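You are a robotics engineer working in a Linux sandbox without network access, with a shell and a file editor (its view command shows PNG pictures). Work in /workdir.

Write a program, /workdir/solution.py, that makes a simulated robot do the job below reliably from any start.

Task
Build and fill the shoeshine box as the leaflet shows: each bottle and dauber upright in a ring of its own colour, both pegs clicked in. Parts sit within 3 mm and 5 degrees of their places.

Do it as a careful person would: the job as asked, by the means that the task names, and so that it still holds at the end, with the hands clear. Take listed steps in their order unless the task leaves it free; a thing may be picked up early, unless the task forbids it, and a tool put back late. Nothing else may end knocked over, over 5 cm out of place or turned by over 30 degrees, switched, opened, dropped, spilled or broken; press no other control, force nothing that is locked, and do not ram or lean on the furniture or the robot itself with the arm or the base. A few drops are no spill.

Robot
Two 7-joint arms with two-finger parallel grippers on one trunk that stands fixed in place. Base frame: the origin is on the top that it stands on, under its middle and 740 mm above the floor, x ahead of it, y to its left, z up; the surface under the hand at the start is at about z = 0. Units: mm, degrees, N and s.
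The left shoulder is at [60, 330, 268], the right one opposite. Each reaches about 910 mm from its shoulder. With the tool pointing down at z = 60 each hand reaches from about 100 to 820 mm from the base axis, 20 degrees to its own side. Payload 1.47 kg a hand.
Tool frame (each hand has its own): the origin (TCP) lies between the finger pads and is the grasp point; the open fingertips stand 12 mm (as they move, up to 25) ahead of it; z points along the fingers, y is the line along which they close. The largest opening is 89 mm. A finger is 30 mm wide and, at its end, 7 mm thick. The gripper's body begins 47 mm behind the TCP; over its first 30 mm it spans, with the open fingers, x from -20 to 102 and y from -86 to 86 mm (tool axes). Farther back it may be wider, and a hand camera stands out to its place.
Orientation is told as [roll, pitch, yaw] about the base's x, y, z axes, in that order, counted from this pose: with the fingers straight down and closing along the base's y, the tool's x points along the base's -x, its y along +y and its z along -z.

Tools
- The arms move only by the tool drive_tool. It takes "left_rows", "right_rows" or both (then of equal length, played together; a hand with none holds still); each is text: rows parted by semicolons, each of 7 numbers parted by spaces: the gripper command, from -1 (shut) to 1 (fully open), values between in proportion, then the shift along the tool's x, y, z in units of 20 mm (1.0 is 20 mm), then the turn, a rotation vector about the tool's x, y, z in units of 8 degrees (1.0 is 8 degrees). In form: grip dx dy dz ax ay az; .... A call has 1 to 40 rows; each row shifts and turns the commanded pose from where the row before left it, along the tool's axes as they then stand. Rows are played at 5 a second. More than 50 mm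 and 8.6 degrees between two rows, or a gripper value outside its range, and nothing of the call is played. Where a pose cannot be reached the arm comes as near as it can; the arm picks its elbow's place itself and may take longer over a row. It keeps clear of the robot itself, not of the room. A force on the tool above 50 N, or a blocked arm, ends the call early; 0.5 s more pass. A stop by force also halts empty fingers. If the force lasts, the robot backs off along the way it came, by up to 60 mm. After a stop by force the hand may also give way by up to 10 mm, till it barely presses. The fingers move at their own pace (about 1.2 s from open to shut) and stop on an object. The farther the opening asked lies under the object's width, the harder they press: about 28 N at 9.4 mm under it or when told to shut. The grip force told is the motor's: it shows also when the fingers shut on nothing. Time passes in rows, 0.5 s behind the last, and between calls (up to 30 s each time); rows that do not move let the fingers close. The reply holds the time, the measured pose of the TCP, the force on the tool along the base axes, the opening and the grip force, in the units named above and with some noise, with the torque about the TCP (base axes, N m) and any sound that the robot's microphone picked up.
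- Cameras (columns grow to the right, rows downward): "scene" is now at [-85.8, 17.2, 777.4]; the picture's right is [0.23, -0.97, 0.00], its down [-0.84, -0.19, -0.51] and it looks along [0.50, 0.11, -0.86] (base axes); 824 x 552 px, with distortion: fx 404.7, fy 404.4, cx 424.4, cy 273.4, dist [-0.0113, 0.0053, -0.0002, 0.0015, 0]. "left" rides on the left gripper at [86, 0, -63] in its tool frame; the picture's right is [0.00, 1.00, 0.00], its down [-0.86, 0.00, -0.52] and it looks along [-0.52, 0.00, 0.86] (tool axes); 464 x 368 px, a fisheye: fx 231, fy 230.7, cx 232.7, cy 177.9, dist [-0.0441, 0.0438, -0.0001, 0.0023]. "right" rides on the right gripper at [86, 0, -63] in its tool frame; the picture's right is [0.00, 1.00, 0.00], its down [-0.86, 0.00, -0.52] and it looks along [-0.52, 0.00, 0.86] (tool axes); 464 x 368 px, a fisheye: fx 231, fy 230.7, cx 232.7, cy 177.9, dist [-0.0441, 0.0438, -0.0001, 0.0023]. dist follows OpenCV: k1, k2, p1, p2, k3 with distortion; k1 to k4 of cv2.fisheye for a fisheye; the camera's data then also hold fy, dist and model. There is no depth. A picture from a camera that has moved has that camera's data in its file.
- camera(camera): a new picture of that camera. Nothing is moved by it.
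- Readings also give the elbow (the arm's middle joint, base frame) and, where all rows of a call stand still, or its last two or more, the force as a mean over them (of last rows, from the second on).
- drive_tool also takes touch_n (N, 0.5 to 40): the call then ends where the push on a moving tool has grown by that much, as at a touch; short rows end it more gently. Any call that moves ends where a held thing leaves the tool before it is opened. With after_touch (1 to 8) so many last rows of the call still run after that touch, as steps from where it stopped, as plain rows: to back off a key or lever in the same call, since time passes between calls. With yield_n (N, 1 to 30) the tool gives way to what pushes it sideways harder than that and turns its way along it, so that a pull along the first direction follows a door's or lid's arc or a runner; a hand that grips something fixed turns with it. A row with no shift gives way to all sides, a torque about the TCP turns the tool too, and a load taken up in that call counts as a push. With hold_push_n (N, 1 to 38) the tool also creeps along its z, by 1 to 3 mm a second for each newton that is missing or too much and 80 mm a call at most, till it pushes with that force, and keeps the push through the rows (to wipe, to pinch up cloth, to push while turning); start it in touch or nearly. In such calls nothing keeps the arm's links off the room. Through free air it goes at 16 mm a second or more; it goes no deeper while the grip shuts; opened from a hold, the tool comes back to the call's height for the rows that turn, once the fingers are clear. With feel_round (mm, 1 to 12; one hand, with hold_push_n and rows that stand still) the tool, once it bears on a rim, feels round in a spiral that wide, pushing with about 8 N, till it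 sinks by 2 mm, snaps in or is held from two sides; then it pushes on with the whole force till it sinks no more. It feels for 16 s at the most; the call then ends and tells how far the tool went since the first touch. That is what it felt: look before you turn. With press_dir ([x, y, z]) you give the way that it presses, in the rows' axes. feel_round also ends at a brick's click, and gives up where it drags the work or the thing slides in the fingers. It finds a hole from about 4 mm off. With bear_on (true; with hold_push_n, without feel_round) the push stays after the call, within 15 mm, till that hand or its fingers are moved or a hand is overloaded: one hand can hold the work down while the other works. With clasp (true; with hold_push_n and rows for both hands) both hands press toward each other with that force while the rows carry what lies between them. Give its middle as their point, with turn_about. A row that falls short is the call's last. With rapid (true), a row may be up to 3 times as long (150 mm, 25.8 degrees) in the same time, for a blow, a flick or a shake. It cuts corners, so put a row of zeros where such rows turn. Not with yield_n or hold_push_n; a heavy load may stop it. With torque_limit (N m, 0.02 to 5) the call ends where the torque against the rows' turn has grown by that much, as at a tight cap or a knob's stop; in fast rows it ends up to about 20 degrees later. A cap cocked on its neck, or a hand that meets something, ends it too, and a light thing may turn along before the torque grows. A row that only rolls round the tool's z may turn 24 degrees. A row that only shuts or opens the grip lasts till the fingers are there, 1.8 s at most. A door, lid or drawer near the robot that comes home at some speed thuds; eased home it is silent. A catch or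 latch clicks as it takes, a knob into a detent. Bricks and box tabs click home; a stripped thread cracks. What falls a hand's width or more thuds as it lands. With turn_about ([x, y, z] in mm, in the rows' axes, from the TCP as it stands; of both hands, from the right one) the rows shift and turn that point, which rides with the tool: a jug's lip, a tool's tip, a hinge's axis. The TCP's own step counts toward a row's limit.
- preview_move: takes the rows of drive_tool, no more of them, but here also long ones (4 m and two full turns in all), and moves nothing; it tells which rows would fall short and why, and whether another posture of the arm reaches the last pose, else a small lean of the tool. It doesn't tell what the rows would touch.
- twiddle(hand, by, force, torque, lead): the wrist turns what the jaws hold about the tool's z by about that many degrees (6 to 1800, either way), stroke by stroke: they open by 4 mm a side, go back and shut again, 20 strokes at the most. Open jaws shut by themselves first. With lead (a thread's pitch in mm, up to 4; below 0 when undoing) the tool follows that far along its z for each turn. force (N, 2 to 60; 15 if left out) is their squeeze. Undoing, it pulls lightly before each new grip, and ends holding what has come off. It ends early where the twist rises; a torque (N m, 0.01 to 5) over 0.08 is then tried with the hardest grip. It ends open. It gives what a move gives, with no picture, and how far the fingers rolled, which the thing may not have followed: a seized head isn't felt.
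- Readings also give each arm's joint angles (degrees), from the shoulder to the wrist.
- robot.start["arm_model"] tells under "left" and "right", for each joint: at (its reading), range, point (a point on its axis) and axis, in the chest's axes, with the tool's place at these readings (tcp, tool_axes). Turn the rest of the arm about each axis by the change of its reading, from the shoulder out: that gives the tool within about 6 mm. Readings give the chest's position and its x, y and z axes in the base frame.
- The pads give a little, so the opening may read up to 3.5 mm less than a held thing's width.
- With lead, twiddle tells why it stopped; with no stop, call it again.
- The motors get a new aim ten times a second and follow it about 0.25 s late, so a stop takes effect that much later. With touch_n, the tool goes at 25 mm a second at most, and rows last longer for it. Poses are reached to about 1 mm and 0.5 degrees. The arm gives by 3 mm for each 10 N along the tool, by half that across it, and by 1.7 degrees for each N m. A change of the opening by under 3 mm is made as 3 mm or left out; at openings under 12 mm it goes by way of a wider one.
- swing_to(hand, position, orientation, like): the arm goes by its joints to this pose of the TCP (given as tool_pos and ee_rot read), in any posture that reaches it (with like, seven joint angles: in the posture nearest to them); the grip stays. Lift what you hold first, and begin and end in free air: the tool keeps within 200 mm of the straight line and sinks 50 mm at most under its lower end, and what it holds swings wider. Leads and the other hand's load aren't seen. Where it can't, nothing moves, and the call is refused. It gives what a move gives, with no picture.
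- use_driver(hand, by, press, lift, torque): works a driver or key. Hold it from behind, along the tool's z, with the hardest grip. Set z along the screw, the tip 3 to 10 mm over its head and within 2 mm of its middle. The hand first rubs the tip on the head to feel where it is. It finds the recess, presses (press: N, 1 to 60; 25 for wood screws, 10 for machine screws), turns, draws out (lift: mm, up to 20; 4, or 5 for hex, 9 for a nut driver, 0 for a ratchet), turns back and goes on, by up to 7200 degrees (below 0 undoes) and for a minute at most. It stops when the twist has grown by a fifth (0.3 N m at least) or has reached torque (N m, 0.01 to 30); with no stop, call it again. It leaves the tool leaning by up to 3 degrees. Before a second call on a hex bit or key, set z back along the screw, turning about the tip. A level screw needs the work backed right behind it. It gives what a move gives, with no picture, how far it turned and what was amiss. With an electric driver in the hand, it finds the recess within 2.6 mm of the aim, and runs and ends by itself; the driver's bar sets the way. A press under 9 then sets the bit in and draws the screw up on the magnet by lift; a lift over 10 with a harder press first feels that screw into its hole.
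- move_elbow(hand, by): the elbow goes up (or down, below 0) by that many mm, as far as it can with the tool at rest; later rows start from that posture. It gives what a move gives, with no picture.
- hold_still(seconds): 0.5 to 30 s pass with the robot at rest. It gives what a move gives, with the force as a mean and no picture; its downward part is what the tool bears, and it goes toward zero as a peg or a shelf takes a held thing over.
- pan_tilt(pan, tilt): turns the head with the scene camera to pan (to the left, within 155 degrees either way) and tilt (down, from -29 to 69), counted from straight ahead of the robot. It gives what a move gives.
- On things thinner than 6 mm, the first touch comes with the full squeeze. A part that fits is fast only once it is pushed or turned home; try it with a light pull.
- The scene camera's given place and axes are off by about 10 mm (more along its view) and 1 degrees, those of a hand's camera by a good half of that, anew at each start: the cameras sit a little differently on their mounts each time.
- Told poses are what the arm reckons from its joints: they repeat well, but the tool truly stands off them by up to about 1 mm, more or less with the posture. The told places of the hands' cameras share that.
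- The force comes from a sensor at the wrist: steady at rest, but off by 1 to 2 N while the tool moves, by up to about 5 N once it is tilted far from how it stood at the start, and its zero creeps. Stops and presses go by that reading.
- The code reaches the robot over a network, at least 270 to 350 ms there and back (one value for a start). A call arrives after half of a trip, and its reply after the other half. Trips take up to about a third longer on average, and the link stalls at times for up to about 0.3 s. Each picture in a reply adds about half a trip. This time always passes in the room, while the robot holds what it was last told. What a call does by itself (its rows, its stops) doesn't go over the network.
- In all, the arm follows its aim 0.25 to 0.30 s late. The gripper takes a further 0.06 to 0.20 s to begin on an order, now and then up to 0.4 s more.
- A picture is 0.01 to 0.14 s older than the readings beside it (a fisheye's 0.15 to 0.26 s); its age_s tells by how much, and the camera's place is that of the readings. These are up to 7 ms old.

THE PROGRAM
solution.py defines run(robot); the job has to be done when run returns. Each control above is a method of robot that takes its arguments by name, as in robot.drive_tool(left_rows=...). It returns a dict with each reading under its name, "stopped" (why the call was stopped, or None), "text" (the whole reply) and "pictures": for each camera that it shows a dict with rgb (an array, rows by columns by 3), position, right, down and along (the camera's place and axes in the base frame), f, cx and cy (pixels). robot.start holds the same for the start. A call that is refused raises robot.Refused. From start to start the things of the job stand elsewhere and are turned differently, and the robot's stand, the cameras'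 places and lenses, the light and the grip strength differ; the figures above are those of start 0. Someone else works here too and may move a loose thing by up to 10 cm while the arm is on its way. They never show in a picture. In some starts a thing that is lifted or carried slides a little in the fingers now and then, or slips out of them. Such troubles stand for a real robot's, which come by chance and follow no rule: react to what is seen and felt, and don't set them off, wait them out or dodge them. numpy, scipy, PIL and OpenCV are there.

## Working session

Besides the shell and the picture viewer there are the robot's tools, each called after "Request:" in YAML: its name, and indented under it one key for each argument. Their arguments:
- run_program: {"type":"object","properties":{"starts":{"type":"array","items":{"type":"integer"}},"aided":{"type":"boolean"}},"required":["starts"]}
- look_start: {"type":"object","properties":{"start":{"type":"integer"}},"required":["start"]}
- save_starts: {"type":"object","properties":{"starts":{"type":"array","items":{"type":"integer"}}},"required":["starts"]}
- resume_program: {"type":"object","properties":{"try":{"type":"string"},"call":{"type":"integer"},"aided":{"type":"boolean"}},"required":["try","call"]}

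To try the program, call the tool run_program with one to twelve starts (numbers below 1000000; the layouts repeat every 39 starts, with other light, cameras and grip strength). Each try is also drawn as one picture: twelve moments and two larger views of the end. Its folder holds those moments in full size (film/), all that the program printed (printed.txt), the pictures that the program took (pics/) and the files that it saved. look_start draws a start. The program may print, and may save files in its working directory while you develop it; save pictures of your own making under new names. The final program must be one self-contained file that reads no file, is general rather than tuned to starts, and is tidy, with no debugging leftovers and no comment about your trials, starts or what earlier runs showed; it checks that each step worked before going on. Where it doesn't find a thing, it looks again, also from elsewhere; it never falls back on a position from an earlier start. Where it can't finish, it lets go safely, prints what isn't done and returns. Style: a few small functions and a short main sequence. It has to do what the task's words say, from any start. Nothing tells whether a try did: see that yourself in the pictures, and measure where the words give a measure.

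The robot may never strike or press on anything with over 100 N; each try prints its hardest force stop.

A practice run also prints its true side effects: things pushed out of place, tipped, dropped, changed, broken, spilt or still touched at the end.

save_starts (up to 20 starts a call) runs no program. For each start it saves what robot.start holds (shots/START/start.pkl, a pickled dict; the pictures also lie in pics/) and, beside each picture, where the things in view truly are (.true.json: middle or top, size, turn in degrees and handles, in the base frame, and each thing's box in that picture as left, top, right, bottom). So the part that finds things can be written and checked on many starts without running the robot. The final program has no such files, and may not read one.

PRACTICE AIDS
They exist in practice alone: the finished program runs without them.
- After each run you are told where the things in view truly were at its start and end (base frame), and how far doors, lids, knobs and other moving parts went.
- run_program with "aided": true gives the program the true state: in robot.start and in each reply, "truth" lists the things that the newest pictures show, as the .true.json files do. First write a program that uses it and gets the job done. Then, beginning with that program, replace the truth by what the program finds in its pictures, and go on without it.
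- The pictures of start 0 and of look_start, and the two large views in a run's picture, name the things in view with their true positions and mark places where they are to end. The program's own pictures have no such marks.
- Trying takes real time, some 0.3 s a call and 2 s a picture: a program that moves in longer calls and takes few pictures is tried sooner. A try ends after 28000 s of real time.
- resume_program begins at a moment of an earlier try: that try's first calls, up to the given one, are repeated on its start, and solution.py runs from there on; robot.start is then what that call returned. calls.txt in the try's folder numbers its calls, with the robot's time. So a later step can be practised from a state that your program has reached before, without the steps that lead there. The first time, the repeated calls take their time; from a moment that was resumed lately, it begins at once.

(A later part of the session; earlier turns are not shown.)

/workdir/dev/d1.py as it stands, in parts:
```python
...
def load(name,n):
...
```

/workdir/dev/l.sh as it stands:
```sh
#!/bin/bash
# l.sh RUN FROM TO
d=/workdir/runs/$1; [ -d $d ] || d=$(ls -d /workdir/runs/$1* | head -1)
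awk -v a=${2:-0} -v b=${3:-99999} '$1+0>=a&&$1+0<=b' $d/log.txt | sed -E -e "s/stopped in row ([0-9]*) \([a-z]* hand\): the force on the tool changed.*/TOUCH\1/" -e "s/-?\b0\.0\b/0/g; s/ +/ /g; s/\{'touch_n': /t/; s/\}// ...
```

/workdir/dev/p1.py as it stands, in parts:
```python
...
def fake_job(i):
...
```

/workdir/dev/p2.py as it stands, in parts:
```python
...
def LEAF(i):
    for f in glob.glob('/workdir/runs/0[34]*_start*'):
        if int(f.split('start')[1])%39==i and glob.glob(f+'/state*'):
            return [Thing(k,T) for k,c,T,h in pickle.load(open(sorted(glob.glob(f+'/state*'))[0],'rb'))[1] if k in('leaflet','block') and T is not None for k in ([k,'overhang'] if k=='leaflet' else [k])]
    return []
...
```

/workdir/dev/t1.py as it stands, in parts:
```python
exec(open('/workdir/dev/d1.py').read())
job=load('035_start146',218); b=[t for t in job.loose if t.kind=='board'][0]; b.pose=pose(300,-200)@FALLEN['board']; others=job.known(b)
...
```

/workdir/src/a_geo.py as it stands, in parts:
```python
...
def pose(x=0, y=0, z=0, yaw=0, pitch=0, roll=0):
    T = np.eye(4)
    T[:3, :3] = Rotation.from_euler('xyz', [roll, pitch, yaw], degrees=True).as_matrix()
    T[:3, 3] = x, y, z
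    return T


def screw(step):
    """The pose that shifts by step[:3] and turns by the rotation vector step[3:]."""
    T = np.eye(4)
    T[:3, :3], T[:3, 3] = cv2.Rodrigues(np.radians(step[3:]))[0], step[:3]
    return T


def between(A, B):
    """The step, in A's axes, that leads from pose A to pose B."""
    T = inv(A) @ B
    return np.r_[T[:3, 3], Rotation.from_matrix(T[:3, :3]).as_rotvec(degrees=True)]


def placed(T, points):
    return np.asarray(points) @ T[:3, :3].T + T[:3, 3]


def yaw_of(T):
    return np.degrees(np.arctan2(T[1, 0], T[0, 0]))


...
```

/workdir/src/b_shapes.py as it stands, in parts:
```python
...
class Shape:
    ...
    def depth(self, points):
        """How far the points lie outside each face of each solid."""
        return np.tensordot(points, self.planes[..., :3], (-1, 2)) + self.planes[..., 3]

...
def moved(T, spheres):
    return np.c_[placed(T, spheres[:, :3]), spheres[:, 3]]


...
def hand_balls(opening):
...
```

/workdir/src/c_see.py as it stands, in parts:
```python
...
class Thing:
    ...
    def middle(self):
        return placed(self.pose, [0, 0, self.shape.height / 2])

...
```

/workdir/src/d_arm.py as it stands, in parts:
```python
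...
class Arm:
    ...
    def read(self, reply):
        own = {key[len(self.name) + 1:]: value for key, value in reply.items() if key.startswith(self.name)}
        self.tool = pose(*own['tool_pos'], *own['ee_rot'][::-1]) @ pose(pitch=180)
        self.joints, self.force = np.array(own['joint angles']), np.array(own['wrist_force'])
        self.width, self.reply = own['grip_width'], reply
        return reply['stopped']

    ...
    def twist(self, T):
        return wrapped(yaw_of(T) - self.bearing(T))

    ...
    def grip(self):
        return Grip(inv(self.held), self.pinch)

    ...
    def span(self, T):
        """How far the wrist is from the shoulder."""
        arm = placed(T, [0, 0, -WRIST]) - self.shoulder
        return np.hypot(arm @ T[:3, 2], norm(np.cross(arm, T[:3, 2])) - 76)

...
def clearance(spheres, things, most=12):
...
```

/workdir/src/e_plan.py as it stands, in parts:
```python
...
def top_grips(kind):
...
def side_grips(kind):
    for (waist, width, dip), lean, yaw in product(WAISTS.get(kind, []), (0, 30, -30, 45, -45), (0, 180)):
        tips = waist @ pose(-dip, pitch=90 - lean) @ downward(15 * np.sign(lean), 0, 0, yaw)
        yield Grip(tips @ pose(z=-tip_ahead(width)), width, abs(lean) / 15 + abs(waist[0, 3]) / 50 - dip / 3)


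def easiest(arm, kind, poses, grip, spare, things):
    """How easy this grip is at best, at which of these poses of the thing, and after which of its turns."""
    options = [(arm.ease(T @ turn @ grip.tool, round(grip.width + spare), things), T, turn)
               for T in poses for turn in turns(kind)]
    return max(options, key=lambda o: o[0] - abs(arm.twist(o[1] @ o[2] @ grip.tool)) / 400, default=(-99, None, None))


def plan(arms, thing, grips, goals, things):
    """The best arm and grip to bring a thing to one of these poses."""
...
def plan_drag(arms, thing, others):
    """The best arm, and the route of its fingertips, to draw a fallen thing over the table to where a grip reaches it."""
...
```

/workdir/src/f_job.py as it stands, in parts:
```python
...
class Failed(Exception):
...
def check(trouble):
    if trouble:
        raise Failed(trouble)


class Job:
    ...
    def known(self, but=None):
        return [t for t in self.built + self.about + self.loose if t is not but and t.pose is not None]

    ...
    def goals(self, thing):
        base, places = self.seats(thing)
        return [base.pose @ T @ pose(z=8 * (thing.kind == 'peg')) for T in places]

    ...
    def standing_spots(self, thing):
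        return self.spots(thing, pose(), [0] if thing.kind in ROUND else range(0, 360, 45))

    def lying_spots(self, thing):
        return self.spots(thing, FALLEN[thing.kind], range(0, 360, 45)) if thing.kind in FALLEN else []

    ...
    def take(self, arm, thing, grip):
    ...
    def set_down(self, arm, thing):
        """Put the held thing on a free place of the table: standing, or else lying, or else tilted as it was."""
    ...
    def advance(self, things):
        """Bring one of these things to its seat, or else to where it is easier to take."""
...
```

```bash
cd /workdir; for s in 266 270 274; do echo == $s; grep -v '^   ' runs/041_start$s/log.txt | cut -c1-170 | awk '/DROPPED/{f=1} f' | head -24; done
```

```text
== 266
92 DROPPED board [304.5 -499.8 290.2] [0.5 1.3]
92 review
134 search12 board q1.86 [330.8 -512.6 13.8]  err[-1.2 -0.6 -2.2] tilt80/106 114s
152 search3 board q2.32 [331.8 -512.8 16.0]  err[-0.2 -0.8 -0.0] tilt75/106 6s
152 take right board [350.2 -428.9 32.4] twist-80 lean-2 w50
159 take FAILED the hand does not get down to it
160 review
202 search12 board q1.91 [331.1 -512.4 14.3]  err[-0.9 -0.4 -1.7] tilt78/106 19s
220 search3 board q2.36 [331.7 -512.7 15.9]  err[-0.3 -0.7 -0.1] tilt75/106 9s
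220 take right board [355.7 -400.6 35.3] twist-94 lean26 w50
227 take FAILED the hand does not get down to it
228 review
270 search12 board q1.86 [331.2 -512.6 14.7]  err[-0.8 -0.6 -1.3] tilt78/106 27s
288 search3 board q2.33 [331.8 -512.5 16.4]  err[-0.2 -0.5 0.4] tilt75/106 26s
288 search12 peg q1.52 [509.2 -686.2 25.1]  err[-0.8 -0.2 -0.9] tilt5/5 33s
308 search3 peg q2.31 [509.6 -685.9 26.8]  err[-0.4 0.1 0.8] tilt6/5 4s
308 take right board [351.6 -427.1 36.9] twist91 lean-26 w50
316 take FAILED the hand does not get down to it
317 review
359 search12 board q1.87 [330.9 -512.4 13.9]  err[-1.1 -0.4 -2.1] tilt81/106 32s
377 search3 board q2.38 [331.5 -512.4 16.2]  err[-0.5 -0.4 0.2] tilt75/106 14s
377 search12 peg q1.53 [509.3 -685.7 24.9]  err[-0.7 0.3 -1.1] tilt6/5 23s
397 search3 peg q2.26 [509.9 -685.0 26.7]  err[-0.1 1.0 0.7] tilt6/5 3s
397 take right board [354.3 -407.4 35.3] twist82 lean-41 w50
== 270
90 DROPPED board [209.5 -308.4 290.1] [0.9 3.9]
90 review
133 search12 board q2.16 [263.2 -260.3 4.5]  err[-0.8 -1.3 0.5] tilt90/90 108s
153 search3 board q2.61 [263.7 -259.8 5.1]  err[-0.3 -0.8 1.1] tilt88/90 11s
153 drag board
163 drag FAILED it had to be drawn clear first
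164 review
208 search12 board q2.10 [255.7 -258.7 4.5]  err[-0.3 -0.7 0.5] tilt90/90 21s
228 search3 board q2.45 [257.4 -257.8 4.9]  err[1.4 0.2 0.9] tilt89/90 13s
228 drag board
237 NEWPLACE side board [228.0, -258.0, 4.0] [0.0, 8.0] 1.0 tools [289.3 710.3 359.7] [259.5 -260.4 36.1]
238 drag FAILED it had to be drawn clear first
239 review
282 search12 board q2.14 [227.8 -258.9 4.9]  err[-0.2 -0.9 0.9] tilt89/90 47s
302 search3 board q2.65 [227.5 -258.6 5.4]  err[-0.5 -0.6 1.4] tilt88/90 9s
302 drag board
311 NEWPLACE side board [256.0, -273.0, 4.0] [0.0, 8.0] -1.0 tools [290.5 710.5 360.2] [227.8 -261.5 36.0]
312 drag FAILED it had to be drawn clear first
313 review
356 search12 board q2.15 [255.9 -274.7 5.1]  err[-0.1 -1.7 1.1] tilt89/90 47s
376 search3 board q2.51 [255.6 -273.8 5.2]  err[-0.4 -0.8 1.2] tilt88/90 7s
376 drag board
386 drag FAILED it had to be drawn clear first
387 review
== 274
89 DROPPED board [245.3 -318.0 272.6] [1.1 6.6]
90 review
133 search12 board q2.20 [207.5 -331.1 15.3]  err[0.5 -0.1 1.3] tilt62/117 129s
153 search3 board q2.53 [207.7 -330.6 15.5]  err[0.7 0.4 1.5] tilt62/117 5s
153 drag board
163 drag FAILED it had to be drawn clear first
164 review
207 search12 board q2.23 [207.8 -330.9 15.3]  err[0.8 0.1 1.3] tilt62/117 25s
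227 search3 board q2.55 [207.5 -330.6 15.3]  err[0.5 0.4 1.3] tilt62/117 6s
227 drag board
237 drag FAILED it had to be drawn clear first
238 review
281 search12 board q2.19 [207.5 -331.1 15.5]  err[0.5 -0.1 1.5] tilt62/117 61s
301 search3 board q2.50 [207.6 -331.1 15.4]  err[0.6 -0.1 1.4] tilt62/117 10s
301 drag board
311 drag FAILED it had to be drawn clear first
312 review
355 search12 board q2.20 [206.6 -332.0 15.2]  err[0.6 0.0 1.2] tilt63/116 46s
375 search3 board q2.44 [206.6 -332.0 15.2]  err[0.6 -0.0 1.2] tilt63/116 12s
375 drag board
385 drag FAILED it had to be drawn clear first
386 review
429 search12 board q2.18 [206.4 -332.3 15.1]  err[0.4 -0.3 1.1] tilt63/116 49s
449 search3 board q2.51 [206.7 -331.7 15.3]  err[0.7 0.3 1.3] tilt62/116 7s
```

```bash
cd /workdir; cat dev/slips.py | head -30; grep -l . runs/0{2,3,4}*/printed.txt | xargs grep -hE 'left the tool|slipped out' | sed 's/:.*//' | sort | uniq -c; echo; grep -E 'left the tool|slipped out' runs/0*/printed.txt | grep -E 'board|plate|bar|rest' | cut -c1-140
```

```text
exec(open('/workdir/dev/lib.py').read())
import re,os
num=lambda s:np.array([float(x) for x in re.findall(r'-?\d+\.?\d*',s)])
for d in sorted(glob.glob('/workdir/runs/0[2-9]*')):
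    if not os.path.exists(d+'/log.txt'): continue
    L=open(d+'/log.txt').read().split('\n'); pick=None
    for i,l in enumerate(L):
        m=re.match(r'\d+ take (left|right) (\D*?) \[(.*?)\]',l)
        if m: pick=(m[2],num(m[3]))
        if re.match(r'\d+ (put|set_down|hand_over) FAILED.*(left the tool|slipped)',l) and pick:
            s=[x for x in L[i:] if re.match(r'\d+ search[1-5] '+pick[0],x)]
            st=[x for x in L[max(0,i-4):i] if 'left the tool' in x or 'stopped' in x]
            if not s: continue
            v=re.findall(r'\[(.*?)\]',s[0]); land=num(v[0])-(num(v[1]) if len(v)>1 else 0)
            n=int(l.split()[0]); f=sorted(glob.glob(d+'/state*.pkl'))[0]; b=pickle.load(open(f,'rb'))[0][0][2]
            loc=placed(inv(b),land); gap=norm(np.maximum(abs(loc[:2])-[142,80],0)); p=placed(inv(b),pick[1]); gap0=norm(np.maximum(abs(p[:2])-[142,80],0))
            print(os.path.basename(d),n,pick[0][-6:],'moved %.0f'%norm((land-pick[1])[:2]),'z%.0f'%land[2],'boxgap %.0f->%.0f'%(gap0,gap),s[0].split()[-2],'swing' if any('swing' in x or 'position' in x for x in st) else '')
      2 <run_path>.Failed
      5 board
     16 bottle
     14 dauber
     12 peg
      2 plate
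      2 rest

runs/033_start66/printed.txt:board: stopped in row 5 (right hand): the held thing left the tool; the commanded pose is now the measured one
runs/034_start79/printed.txt:rest: stopped in row 5 (right hand): the held thing left the tool; the commanded pose is now the measured one
runs/037_start146/printed.txt:board: stopped in row 16 (right hand): the held thing left the tool; the commanded pose is now the measured on
runs/039_start195/printed.txt:board: stopped in row 5 (right hand): the held thing left the tool; the commanded pose is now the measured one
runs/039_start195/printed.txt:rest: stopped in row 7 (right hand): the held thing left the tool; the commanded pose is now the measured one
runs/039_start207/printed.txt:board: stopped (right hand): the held thing left the tool; the commanded pose is now the measured one
runs/039_start210/printed.txt:board: stopped in row 6 (right hand): the held thing left the tool; the commanded pose is now the measured one
runs/039_start224/printed.txt:plate: stopped in row 7 (left hand): the held thing left the tool; the commanded pose is now the measured one
runs/041_start273/printed.txt:plate: stopped in row 5 (left hand): the held thing left the tool; the commanded pose is now the measured one
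```

```bash
cd /workdir; ls runs/041_start266/film | head -20
```

```text
00_0s.png
01_35s.png
02_56s.png
03_106s.png
04_151s.png
05_209s.png
06_286s.png
07_432s.png
08_627s.png
09_836s.png
10_946s.png
11_1057s.png
```

```bash
cd /workdir; python3 dev/slips.py | cut -c1-110; ls runs | grep -cE '^0(2[5-9]|3|4)'
```

```text
029_start12 146 bottle moved 27 z18 boxgap 290->270 tilt91/90 
029_start12 209 bottle moved 136 z18 boxgap 204->137 tilt91/90 
033_start50 250 dauber moved 144 z12 boxgap 335->447 tilt90/90 swing
033_start54 150 bottle moved 3 z44 boxgap 216->218 tilt1/0 
033_start54 210 bottle moved 2 z44 boxgap 219->220 tilt1/0 
033_start54 318 bottle moved 2 z44 boxgap 295->295 tilt0/0 
033_start59 278 dauber moved 330 z12 boxgap 301->128 tilt90/90 swing
033_start59 371 dauber moved 158 z12 boxgap 137->63 tilt90/90 
033_start60 169 bottle moved 44 z18 boxgap 96->131 tilt91/90 
033_start66 45 board moved 36 z14 boxgap 186->179 tilt63/116 
033_start73 207 bottle moved 11 z44 boxgap 153->164 tilt2/0 
034_start79 419 rest moved 21 z14 boxgap 231->213 0.0 
034_start87 314 dauber moved 70 z12 boxgap 222->202 tilt90/90 swing
034_start87 381 dauber moved 206 z12 boxgap 209->85 tilt90/90 swing
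037_start146 239 board moved 525 z4 boxgap 290->116 tilt90/90 
039_start195 55 board moved 16 z24 boxgap 206->208 tilt88/90 
039_start195 484 rest moved 27 z14 boxgap 157->184 -0.0 
039_start202 145 bottle moved 230 z44 boxgap 310->108 tilt0/0 swing
039_start202 215 bottle moved 5 z44 boxgap 108->113 tilt0/0 swing
039_start202 349 bottle moved 196 z44 boxgap 178->48 tilt0/0 swing
039_start207 89 board moved 261 z25 boxgap 302->83 0.1 swing
039_start207 442 peg moved 122 z8 boxgap 290->197 tilt84/86 
039_start210 57 board moved 58 z4 boxgap 181->193 tilt87/90 
039_start211 282 dauber moved 1 z43 boxgap 142->141 tilt0/0 
039_start211 389 dauber moved 158 z12 boxgap 205->241 tilt90/90 swing
039_start211 545 peg moved 120 z10 boxgap 344->382 tilt79/80 
039_start224 126 plate moved 3 z16 boxgap 267->268 -0.4 
039_start231 169 bottle moved 38 z18 boxgap 206->233 tilt91/90 
040_start235 658 dauber moved 83 z12 boxgap 268->305 tilt90/90 
040_start235 793 dauber moved 61 z12 boxgap 342->288 tilt90/90 swing
040_start239 354 bottle moved 9 z44 boxgap 111->118 tilt0/0 
040_start239 1031 peg moved 115 z7 boxgap 133->55 tilt81/80 
040_start239 1180 peg moved 36 z7 boxgap 54->44 tilt81/80 
040_start240 1249 peg moved 34 z7 boxgap 195->162 tilt77/80 
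040_start240 1324 peg moved 16 z7 boxgap 182->179 tilt79/80 
040_start247 730 dauber moved 128 z12 boxgap 185->229 tilt91/90 
040_start253 348 bottle moved 59 z18 boxgap 367->377 tilt90/90 
040_start253 918 dauber moved 68 z12 boxgap 519->451 tilt90/90 swing
041_start267 937 dauber moved 87 z12 boxgap 95->59 tilt90/90 swing
041_start267 1301 peg moved 89 z7 boxgap 103->188 tilt79/80 
041_start267 1372 peg moved 142 z7 boxgap 180->97 tilt81/80 swing
041_start269 774 peg moved 13 z7 boxgap 233->238 tilt79/80 
041_start272 325 bottle moved 2 z44 boxgap 60->58 tilt0/0 
041_start273 271 plate moved 7 z16 boxgap 229->226 -0.3 
041_start273 1016 peg moved 47 z21 boxgap 207->164 tilt179/180 
041_start275 411 bottle moved 5 z44 boxgap 219->214 tilt0/0 
041_start276 307 bottle moved 7 z44 boxgap 160->165 tilt0/0 
91
```

```bash
cd /workdir; cat dev/f5.py; python3 dev/f5.py '041_start266/search152*' '041_start270/search153*' '041_start274/search153*'; for s in 266:152:160 270:153:164 274:153:164; do IFS=: read a b c <<< $s; W=170 dev/l.sh 041_start$a $b $c; done
```

```text
exec(open('/workdir/dev/lib.py').read())
def load_search(f):
    P,(k,c,T),known,hunches,a,truth=pickle.load(open(glob.glob('/workdir/runs/'+f)[0],'rb'))
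    return [Picture(d,m).frame(89).balance() for d,m in P],Thing(k,T,c),[Thing(k,T,c) for k,c,T in known],hunches,a,truth
def crop(p,t,K,n=50,s=4):
    im=overlay(p,[t],K,s)[::-1,::-1]; u=(p.project(t.middle())+.5)*s
    return cv2.getRectSubPix(np.ascontiguousarray(im),(2*n*s,2*n*s),tuple(u))
if __name__=='__main__':
    ims=[]
    for f in sys.argv[1:]:
        P,t,K,h,a,tr=load_search(f); print(len(P),[(p.pose[:3,3]-t.middle()).round() for p in P])
        ims+=[crop(p,t,K) for p in P[:3]]
    save('a',grid(ims,3))
3 [array([  1., 112., 193.]), array([ 96., -57., 193.]), array([-100.,  -54.,  194.])]
3 [array([-71.,  81., 257.]), array([106.,  19., 256.]), array([ -37., -102.,  187.])]
3 [array([-20.,  37., 230.]), array([117.,  -2., 199.]), array([-24., -36., 229.])]
152 search3 board q2.32 [331.8 -512.8 16.0] err[-0.2 -0.8 0] tilt75/106 6s
152 take right board [350.2 -428.9 32.4] twist-80 lean-2 w50
 158 fit1 board [-0.2 0.2 -0.6 0 0 0.1] q0.98 err[-0.4 -0.6 -0.7] tilt75/106
 159 r t5 [354.2 -429.0 47.0] F [-0.3 -0.2 1.2] M [0.01, 0.02, -0.01] w 65.6 TOUCH18
 159 lower 15.2
159 take FAILED the hand does not get down to it
160 review
153 search3 board q2.61 [263.7 -259.8 5.1] err[-0.3 -0.8 1.1] tilt88/90 11s
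153 drag board
 154 fingers 0 -> 0 
 161 r t3 [263.5 -263.2 36.3] F [-1.1 0.2 1.6] M [-0.11, -0.16, -0.09] w 0 TOUCH19
 161 lower 5.0
 162 r {'hold_push_n': 4 [256.2 -262.5 36.2] F [0.2 -0.5 4.7] M [-0.11, -0.19, -0.09] w 0 
163 drag FAILED it had to be drawn clear first
164 review
153 search3 board q2.53 [207.7 -330.6 15.5] err[0.7 0.4 1.5] tilt62/117 5s
153 drag board
 154 fingers 0 -> 0 
 161 r t3 [204.6 -330.5 48.9] F [-0.3 -0.2 1.0] M [0.01, 0.02, 0.02] w 0 TOUCH19
 161 lower 7.4
 162 r {'hold_push_n': 4 [196.0 -335.2 46.4] F [0 -0.1 0.2] M [-0.01, 0.03, 0.01] w 0 
163 drag FAILED it had to be drawn clear first
164 review
```

View /workdir/v/a.png

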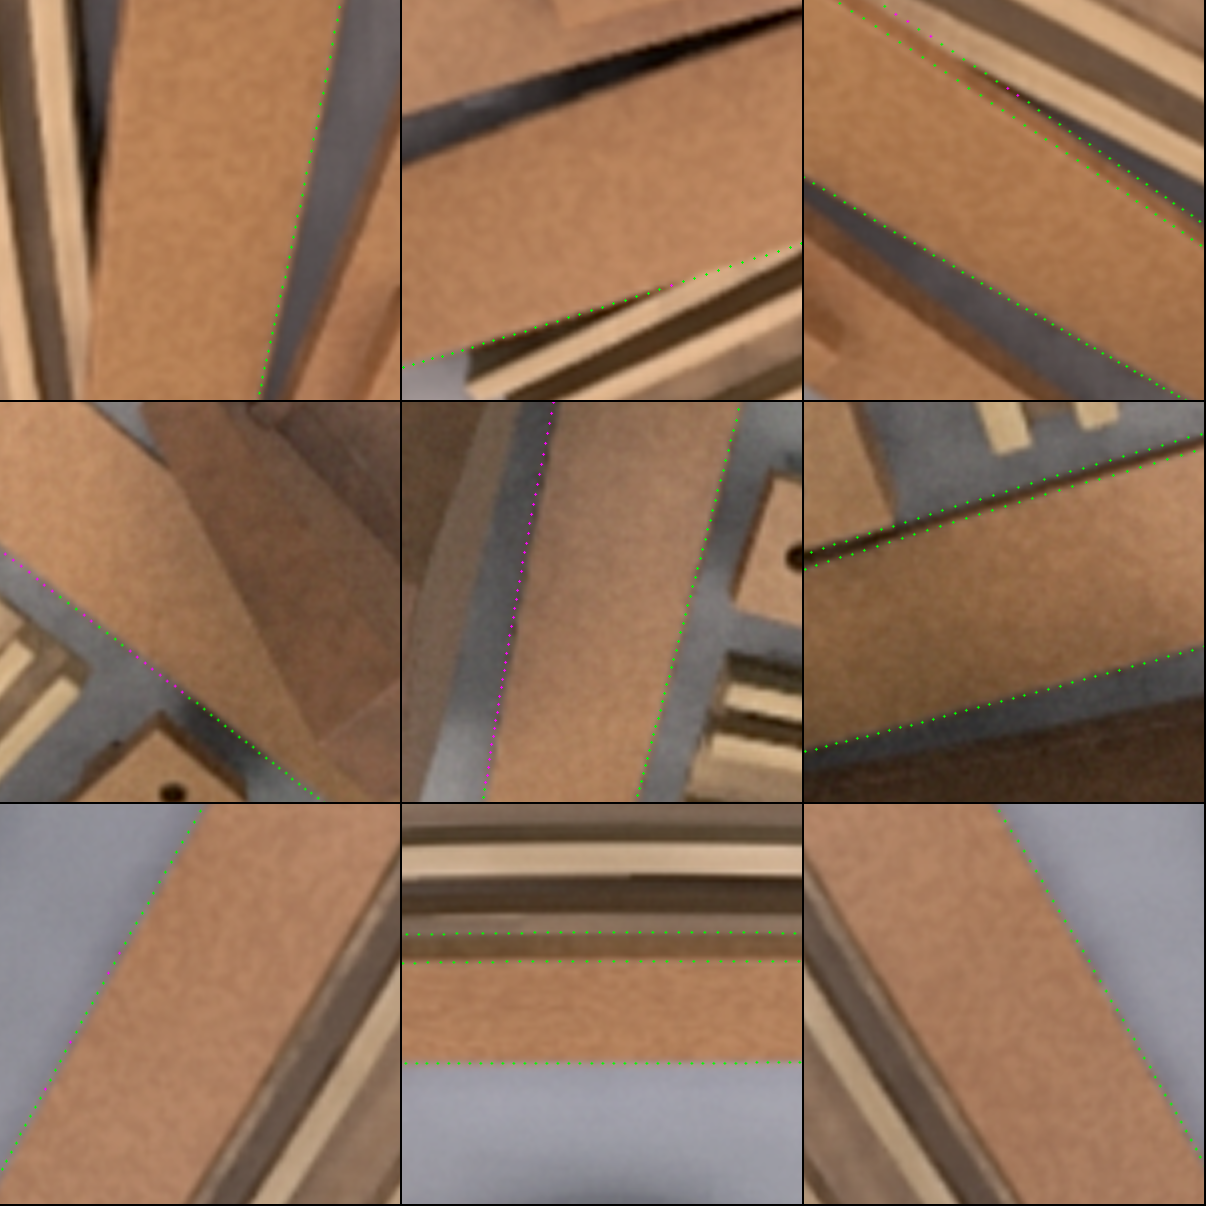

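```bash
cd /workdir; cat dev/d1.py; sed -n '160,164p' runs/041_start270/calls.txt | cut -c1-600; sed -n '160,164p' runs/041_start274/calls.txt | cut -c1-600; ls runs/041_start270/state* runs/041_start274/state* runs/041_start266/state*| tr '\n' ' '
```

```text
exec(open('/workdir/dev/lib.py').read())
class R:
    pass
def load(name,n):
    b,a,l,arms,*last=pickle.load(open('/workdir/runs/%s/state%03d.pkl'%(name,n),'rb'))
    r=R(); r.start=pickle.load(open('/workdir/shots/0/start.pkl','rb')); job=Job(r)
    def mk(k,c,T,h): t=Thing(k,T,c); t.hinge=h; return t
    job.built,job.about,job.loose=[[mk(*x) for x in g] for g in(b,a,l)]
    for arm,d in zip(job.arms,arms): vars(arm).update(d)
    if last and last[0] is not None: job.last=job.loose[last[0]]
    return job
160 324.8 s drive_tool
161 330.1 s drive_tool
162 332.9 s drive_tool
163 334.0 s drive_tool
164 335.1 s drive_tool
160 332.2 s drive_tool
161 336.8 s drive_tool
162 338.8 s drive_tool
163 340.5 s drive_tool
164 342.6 s drive_tool
runs/041_start266/state047.pkl runs/041_start266/state055.pkl runs/041_start266/state078.pkl runs/041_start266/state086.pkl runs/041_start266/state152.pkl runs/041_start266/state159.pkl runs/041_start266/state220.pkl runs/041_start266/state227.pkl runs/041_start266/state308.pkl runs/041_start266/state316.pkl runs/041_start266/state397.pkl runs/041_start266/state405.pkl runs/041_start266/state487.pkl runs/041_start266/state495.pkl runs/041_start270/state047.pkl runs/041_start270/state055.pkl runs/041_start270/state077.pkl runs/041_start270/state084.pkl runs/041_start270/state153.pkl runs/041_start270/state163.pkl runs/041_start270/state228.pkl runs/041_start270/state238.pkl runs/041_start270/state302.pkl runs/041_start270/state312.pkl runs/041_start270/state376.pkl runs/041_start270/state386.pkl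 runs/041_start270/state450.pkl runs/041_start270/state460.pkl runs/041_start274/state046.pkl runs/041_start274/state054.pkl runs/041_start274/state077.pkl runs/041_start274/state085.pkl runs/041_start274/state153.pkl runs/041_start274/state163.pkl runs/041_start274/state227.pkl runs/041_start274/state237.pkl runs/041_start274/state301.pkl runs/041_start274/state311.pkl runs/041_start274/state375.pkl runs/041_start274/state385.pkl runs/041_start274/state449.pkl runs/041_start274/state459.pkl 
```

```bash
cd /workdir; cat > /tmp/q.py <<'E'
exec(open('/workdir/dev/d1.py').read())
for n,k in ('041_start270',153),('041_start274',153),('041_start270',228):
    job=load(n,k); t=[t for t in job.loose if t.kind=='board'][0]; t0=time.time()
    arm,route=plan_drag(job.arms,t,job.known(t)); print(n,time.time()-t0,arm.name,[(T[:3,3].round(),round(yaw_of(T)),round(np.degrees(np.arcsin(-T[2,0]))),round(arm.twist(T)),round(arm.span(T))) for T in route])
E
python3 /tmp/q.py; grep -n '' runs/041_start270/log.txt | sed -n '/153 drag/,/drag FAILED/p' | head; awk '/^228 drag/,/^239/' runs/041_start270/log.txt | cut -c1-250;  awk '/^302 drag/,/^313/' runs/041_start270/log.txt | cut -c1-250
```

```text
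041_start270 0.9498424530029297 right [(array([ 264., -263.,   37.]), -90, 30, -108, 136), (array([ 246., -263.,   37.]), -90, 30, -110, 120), (array([ 229., -263.,   37.]), -90, 30, -112, 103)]
041_start274 4.518117904663086 right [(array([ 204., -331.,   48.]), 0, 15, 0, 139), (array([ 188., -339.,   48.]), 0, 15, 4, 125), (array([ 173., -348.,   48.]), 0, 15, 9, 111)]
041_start270 1.3454959392547607 right [(array([ 259., -260.,   37.]), -60, 30, -79, 191), (array([ 241., -261.,   37.]), -60, 30, -81, 174), (array([ 224., -261.,   37.]), -60, 30, -83, 157)]
66:153 drag board
67:   154 fingers 0 -> 0.0 
68:   161 r {'touch_n': 3} [263.5 -263.2 36.3] F [-1.1 0.2 1.6] M [-0.11, -0.16, -0.09] w 0.0  stopped in row 19 (right hand): the force on the tool changed by as much as was asked; the commanded pose now lies on the row's line, as far along as the tool g
69:   161 lower 5.0
70:   162 r {'hold_push_n': 4} [256.2 -262.5 36.2] F [0.2 -0.5 4.7] M [-0.11, -0.19, -0.09] w 0.0  
71:163 drag FAILED it had to be drawn clear first
228 drag board
   229 fingers 0 -> 0.0 
   236 r {'touch_n': 3} [259.5 -260.4 36.1] F [-0.3 -0.2 1.5] M [0.0, -0.13, -0.04] w 0.0  stopped in row 19 (right hand): the force on the tool changed by as much as was asked; the commanded pose now lies on the row's line, as far along as the tool 
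   236 lower 5.0
237 NEWPLACE side board [228.0, -258.0, 4.0] [0.0, 8.0] 1.0 tools [289.3 710.3 359.7] [259.5 -260.4 36.1]
   237 r {'hold_push_n': 4} [224.8 -260.7 36.4] F [0.1 -0.1 4.9] M [-0.03, -0.08, -0.02] w 0.0  
238 drag FAILED it had to be drawn clear first
239 review
302 drag board
   303 fingers 0 -> 0.0 
   310 r {'touch_n': 3} [227.8 -261.5 36.0] F [-1.1 0.6 1.3] M [-0.02, -0.14, -0.05] w 0.0  stopped in row 19 (right hand): the force on the tool changed by as much as was asked; the commanded pose now lies on the row's line, as far along as the tool
   310 lower 4.5
311 NEWPLACE side board [256.0, -273.0, 4.0] [0.0, 8.0] -1.0 tools [290.5 710.5 360.2] [227.8 -261.5 36.0]
   311 r {'hold_push_n': 4} [258.8 -278.6 35.8] F [-1.3 0.0 1.2] M [-0.08, -0.15, -0.06] w 0.0  
312 drag FAILED it had to be drawn clear first
313 review
```

```bash
cd /workdir; cat > /tmp/q.py <<'E'
exec(open('/workdir/dev/d1.py').read())
for n,k in ('041_start266',152),('041_start266',220),('041_start266',308):
    job=load(n,k); t=[t for t in job.loose if t.kind=='board'][0]; arm=job.arms[1]
    p=plan(job.arms,t,list(side_grips('board')),job.lying_spots(t),job.known()); T=t.pose@p.grip.tool
    print(p.worth,T[:3,3],T[:3,2],[(str(o),round(clearance(moved(T,hand_balls(66)),[o]),1),round(clearance(moved(T,hand_balls(58)),[o]),1)) for o in job.known(t) if clearance(moved(T,hand_balls(66)),[o])<12])
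    print([(str(o),o.pose[:3,3].round(1),round(yaw_of(o.pose),1)) for o in job.known() if o.kind in('bar','rack')])
E
python3 /tmp/q.py; grep -E 'lower|touch_n' runs/041_start266/log.txt | tail -10 | cut -c1-130
```

```text
1.0243325273572705 [ 350.2  -428.92   32.43] [-0.27  0.   -0.96] [('bar', np.float64(0.2), np.float64(3.0))]
[('rack', array([ 289.5, -540. ,    6. ]), np.float64(90.0)), ('rack', array([ 239.6, -539.8,    6. ]), np.float64(90.0)), ('bar', array([ 379.3, -558.5,   -0. ]), np.float64(75.3))]
1.3455081166223435 [ 350.18 -428.75   32.2 ] [-0.27  0.   -0.96] [('bar', np.float64(0.6), np.float64(3.3))]
[('rack', array([ 289.5, -540. ,    6. ]), np.float64(90.0)), ('rack', array([ 239.6, -539.8,    6. ]), np.float64(90.0)), ('bar', array([ 379.6, -558.6,   -0. ]), np.float64(75.3))]
1.4185492516773395 [ 350.17 -428.55   32.67] [-0.27  0.   -0.96] [('bar', np.float64(0.6), np.float64(3.4))]
[('rack', array([ 289.5, -540. ,    6. ]), np.float64(90.0)), ('rack', array([ 239.6, -539.8,    6. ]), np.float64(90.0)), ('bar', array([ 379.6, -558.7,   -0. ]), np.float64(75.3))]
   159 r {'touch_n': 5} [354.2 -429.0 47.0] F [-0.3 -0.2 1.2] M [0.01, 0.02, -0.01] w 65.6  stopped in row 18 (right hand): the fo
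   159 lower 15.2
   227 r {'touch_n': 5} [359.7 -401.5 46.2] F [-0.1 -0.6 2.3] M [-0.01, -0.07, -0.03] w 65.6  stopped in row 19 (right hand): the 
   227 lower 11.7
   316 r {'touch_n': 5} [355.3 -429.1 46.7] F [-0.4 -0.4 1.4] M [0.02, -0.07, -0.03] w 65.6  stopped in row 18 (right hand): the f
   316 lower 10.3
   405 r {'touch_n': 5} [357.2 -408.7 46.7] F [-0.7 -1.4 2.3] M [-0.02, -0.09, -0.07] w 65.6  stopped in row 19 (right hand): the 
   405 lower 11.8
   495 r {'touch_n': 5} [357.7 -408.7 47.1] F [-0.6 -1.3 1.7] M [0.01, -0.06, -0.05] w 65.6  stopped in row 18 (right hand): the f
   495 lower 12.5
```

```bash
cd /workdir
cat > dev/p4.py <<'E'
exec(open('/workdir/dev/p2.py').read().split("if __name__=='__main__':\n    kind")[0])
from scipy.optimize import linprog
ZS=np.arange(0,152,1.)
def heights(P,things):
    h=np.zeros(len(P))
    for o in things:
        if norm(P-o.pose[:2,3],axis=1).min()>o.shape.radius: continue
        Q=np.concatenate([np.repeat(P[:,None],len(ZS),1),np.broadcast_to(ZS[None,:,None],(len(P),len(ZS),1))],2)
        ins=(o.shape.depth(placed(inv(o.pose),Q))<=0).all(-1).any(-1)
        h=np.maximum(h,(ins*(ZS+.5)).max(1))
    return h
def settle(x,y,yaw,things):
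    U=np.array(list(product(np.linspace(-125,125,26),np.linspace(-25,25,21)))); b=0
    for k in range(5):
        V=U*[1,np.cos(np.arctan(b))]; h=heights(placed(pose(x,y,0,yaw),np.c_[V,0*V[:,0]])[:,:2],things)
        z,a,b1=linprog([1,0,0],A_ub=-np.c_[np.ones(len(V)),V],b_ub=-h,bounds=[(None,None)]*3).x; b=b1 if k==0 else (b+b1)/2
    R=pose(x,y,z,yaw)@pose(pitch=-np.degrees(np.arctan(a)))@pose(roll=np.degrees(np.arctan(b)))
    T=R@FALLEN['board']; T=pose(z=max(0,-placed(T,SHAPES['board'].lines[:,:3])[:,2].min()))@T
    if T[2,2]<0: T=T@pose(z=50,roll=180)
    return T,h.max(),np.degrees(np.arctan(a)),np.degrees(np.arctan(b))
def one(seed):
    rng=np.random.default_rng(seed); i=seed%39; job=fake_job(i); t0=time.time(); job.about+=LEAF(i); kind='board'
    def nxt(): return max((plan(job.arms,t,list(top_grips(kind)),job.goals(t),job.known()) for t in job.loose if t.kind==kind),key=lambda p:p.worth).thing
    t=nxt(); second=rng.random()<.5
    if second: job.advance([t]); t=[t for t in job.loose if t.kind==kind][0]
    p0=t.pose[:2,3]
    while 1:
        far=rng.random()<.25
        x,y=p0+rng.normal(0,[70,90] if far else [35,25]); yaw=90+rng.normal(0,40 if far else 7)
        T,top,a,b=settle(x,y,yaw,job.known(t)); pts=placed(T,t.shape.lines[:,:3])
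        if top<60 and abs(b)<65 and distance.cdist(pts[:,:2],[[60,330],[60,-330],[0,0]]).min()>63 and not (top>50 and placed(T,[0,0,25])[2]>45): break
    t.pose=T; job.s=''
    def drag(thing):
        arm,route=plan_drag(job.arms,thing,job.known(thing)); check(not arm and 'no hand')
        P=[route[0]@screw(between(route[0],route[-1])*k) for k in np.linspace(0,1,12)]; end=P[0]
        for Q in P:
            if arm.span(Q)<132: break
            end=Q
        m=thing.middle()+(end-route[0])[:3,3]; thing.pose=settle(*m[:2],yaw_of(thing.pose),job.known(thing))[0]; arm.barred.append(route[0]); job.s+=' DRAG'
    def hand_over(giver,board):
        offers=[pose(390,0,210,roll=45*giver.side)@pose(pitch=flip)@pose(z=-25) for flip in (0,180)]
        e,G,turn=easiest(giver,'board',offers,giver.grip(),NARROW,job.known(board)); job.s+=' HAND%.0f'%job.e; job.emin=min(job.emin,job.e)
        if e>0:
            board.pose=G@turn; tool=board.pose@inv(giver.held)
            if board.pose[2,2]<0: board.pose=board.pose@pose(z=50,roll=180)
            taker=job.arms[giver.side>0]; best=plan([taker],board,top_grips('board'),job.goals(board)+job.standing_spots(board),job.known()+[Thing('hand',tool)])
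            if best.arm: job.take(*best[1:]); return taker
        job.set_down(giver,board); raise Failed('again')
    job.drag,job.hand_over=drag,hand_over; res='LOOP'; job.emin=99
    for k in range(8):
        todo=[t for t in job.loose if t.kind==kind]
        if not todo: res='ok'; break
        try: job.advance(todo)
        except Failed as e:
            if str(e)!='again': res='FAIL'; break
    return res,seed,'2nd' if second else '1st',np.round([x,y]),'d',np.round([x,y]-p0),'yaw%.0f top%.0f tilt%.0f,%.0f'%(yaw,top,a,b),job.s,job.emin,time.time()-t0
if __name__=='__main__':
    seeds=range(int(sys.argv[1])) if len(sys.argv)==2 else map(int,sys.argv[1:]); R=[]
    for r in Pool(2).imap(one,seeds):
        R.append(r)
        if r[0]!='ok' or len(sys.argv)>2: print(*r[:-2],flush=True)
    print(len(R),'ok',sum(r[0]=='ok' for r in R),'marginal',sum(r[-2]<1.5 for r in R),'drag',np.bincount([r[-3].count('DRAG') for r in R]),'relay',np.bincount([r[-3].count('RELAY') for r in R]),'time',np.mean([r[-1] for r in R]))
E
time OMP_NUM_THREADS=1 python3 dev/p4.py 100 2>&1 | cut -c1-170
```

```text
100 ok 100 marginal 4 drag [92  5  1  0  1  0  1] relay [84 15  1] time 6.693725326061249
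real	5m38.425s
user	10m52.624s
sys	0m8.372s
```

```bash
cd /workdir; time OMP_NUM_THREADS=1 python3 dev/p4.py $(seq 0 39) 2>&1 | cut -c1-170
```

```text
ok 0 1st [ 312. -237.] d [22.  3.] yaw86 top24 tilt-0,-9  boaR:11,12/l-30 HAND9
ok 1 1st [ 302. -373.] d [ 12. -33.] yaw96 top24 tilt-0,-3  boaR:11,12/l-30 HAND5
ok 2 2nd [ 226. -401.] d [-14. -61.] yaw103 top20 tilt-5,-22  HAND12 boaL:12,-0/o30
ok 3 2nd [ 269. -491.] d [ 29. -51.] yaw72 top20 tilt-0,-0  HAND12
ok 4 1st [ 218. -236.] d [-22.   4.] yaw79 top20 tilt4,-20  boaR:6,12 HAND8
ok 5 1st [ 281. -429.] d [-9. 11.] yaw98 top56 tilt-1,35  HAND12 boaL:12,-3/l11/o60
ok 6 1st [ 201. -443.] d [-89.  -3.] yaw97 top56 tilt-0,-46  boaR:5,12/l15/o60 boaR:6,10
ok 7 1st [ 230. -312.] d [-10. -22.] yaw87 top20 tilt-0,-0  RELAY-boaR:2,12/l30/o32 HAND11 RELAY-boaR:11,12/l-30/o111 HAND11
ok 8 2nd [ 192. -349.] d [-48.  -9.] yaw74 top20 tilt4,-12  HAND11 RELAY-boaR:11,12/l-26/o84 HAND12
ok 9 1st [ 305. -384.] d [15.  6.] yaw87 top20 tilt-2,35  boaR:11,12/l-30 HAND11
ok 10 1st [ 349. -163.] d [59. 77.] yaw109 top38 tilt-9,-17  boaR:11,12/l-30 HAND12
ok 11 2nd [ 233. -303.] d [ 43. -13.] yaw88 top20 tilt-0,-0  HAND6 boaL:12,-0/o30
ok 12 2nd [ 216. -322.] d [26. 18.] yaw101 top20 tilt-0,-0  HAND12 RELAY-boaR:12,12/l-30/o111 HAND12
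ok 13 1st [ 324. -338.] d [34.  2.] yaw99 top38 tilt-3,-18  boaR:11,12/l-30 HAND6
ok 14 1st [ 191. -177.] d [ 1. 13.] yaw97 top20 tilt0,-0  HAND8 RELAY-boaL:8,12/l-30/o84 HAND9 boaR:12,-13/l21/o32
ok 15 1st [ 190. -563.] d [-50. -23.] yaw93 top0 tilt-0,-0  HAND12
ok 16 1st [ 326. -264.] d [36. 26.] yaw103 top38 tilt-4,-11  boaR:11,12/l-30 HAND12
ok 17 1st [ 202. -653.] d [ -38. -113.] yaw14 top56 tilt15,-0  boaR:6,12 HAND12 boaL:12,-99/o30
ok 18 2nd [ 314. -168.] d [ 24. -28.] yaw104 top24 tilt-1,-3  HAND5
ok 19 2nd [ 305. -555.] d [ 15. -15.] yaw95 top24 tilt-0,-3  HAND5
ok 20 2nd [ 289. -432.] d [49.  8.] yaw93 top20 tilt-0,-0  HAND12
ok 21 1st [ 212. -367.] d [-28. -27.] yaw88 top56 tilt-0,47  HAND3 RELAY-boaR:11,12/l30/o62
ok 22 2nd [ 199. -596.] d [-91. -56.] yaw148 top20 tilt-7,-4  HAND12
ok 23 1st [ 288. -298.] d [ -2. -58.] yaw93 top20 tilt-0,-0  HAND12
ok 24 2nd [ 199. -345.] d [-41.  -5.] yaw88 top0 tilt-0,-10  DRAG DRAG HAND12
ok 25 2nd [ 203. -645.] d [ -37. -205.] yaw91 top0 tilt-0,-0  HAND12
ok 26 2nd [ 321. -149.] d [ 81. 141.] yaw143 top24 tilt-7,9  HAND12
ok 27 1st [ 233. -312.] d [-7. 28.] yaw87 top20 tilt-0,-0  boaR:11,12/l-30 HAND7 boaL:12,-3/o90
ok 28 1st [ 232. -403.] d [ -8. -13.] yaw92 top42 tilt1,27  HAND9
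ok 29 2nd [ 184. -294.] d [-6. -4.] yaw90 top20 tilt-0,-0  HAND1
ok 30 2nd [ 206. -445.] d [-34.  -5.] yaw88 top20 tilt-0,-27  DRAG DRAG DRAG DRAG HAND12
ok 31 1st [ 282. -377.] d [ 42. -87.] yaw121 top38 tilt-0,-21  RELAY-boaR:8,12/l-15/o60 HAND4 boaL:10,-14/l-11/o90
ok 32 2nd [ 289. -524.] d [-1. 16.] yaw85 top20 tilt-0,-0  HAND12
ok 33 2nd [ 261. -339.] d [21.  1.] yaw79 top20 tilt-0,-0  HAND12
ok 34 2nd [ 380. -428.] d [90. 12.] yaw95 top24 tilt2,22  HAND10
ok 35 2nd [ 280. -222.] d [40. 18.] yaw100 top20 tilt-0,-0  HAND9
ok 36 2nd [ 181. -396.] d [-9. -6.] yaw98 top20 tilt0,-0  HAND6
ok 37 1st [ 194. -124.] d [-46.  16.] yaw97 top20 tilt-0,-24  DRAG HAND12
ok 38 2nd [ 293. -428.] d [53. 12.] yaw101 top20 tilt0,-0  HAND10
ok 39 1st [ 296. -262.] d [  6. -22.] yaw82 top24 tilt1,-4  boaR:11,12/l-30 HAND4
40 ok 40 marginal 1 drag [37  1  1  0  1] relay [34  5  1] time 7.107080310583115
real	2m24.400s
user	4m39.424s
sys	0m2.821s
```

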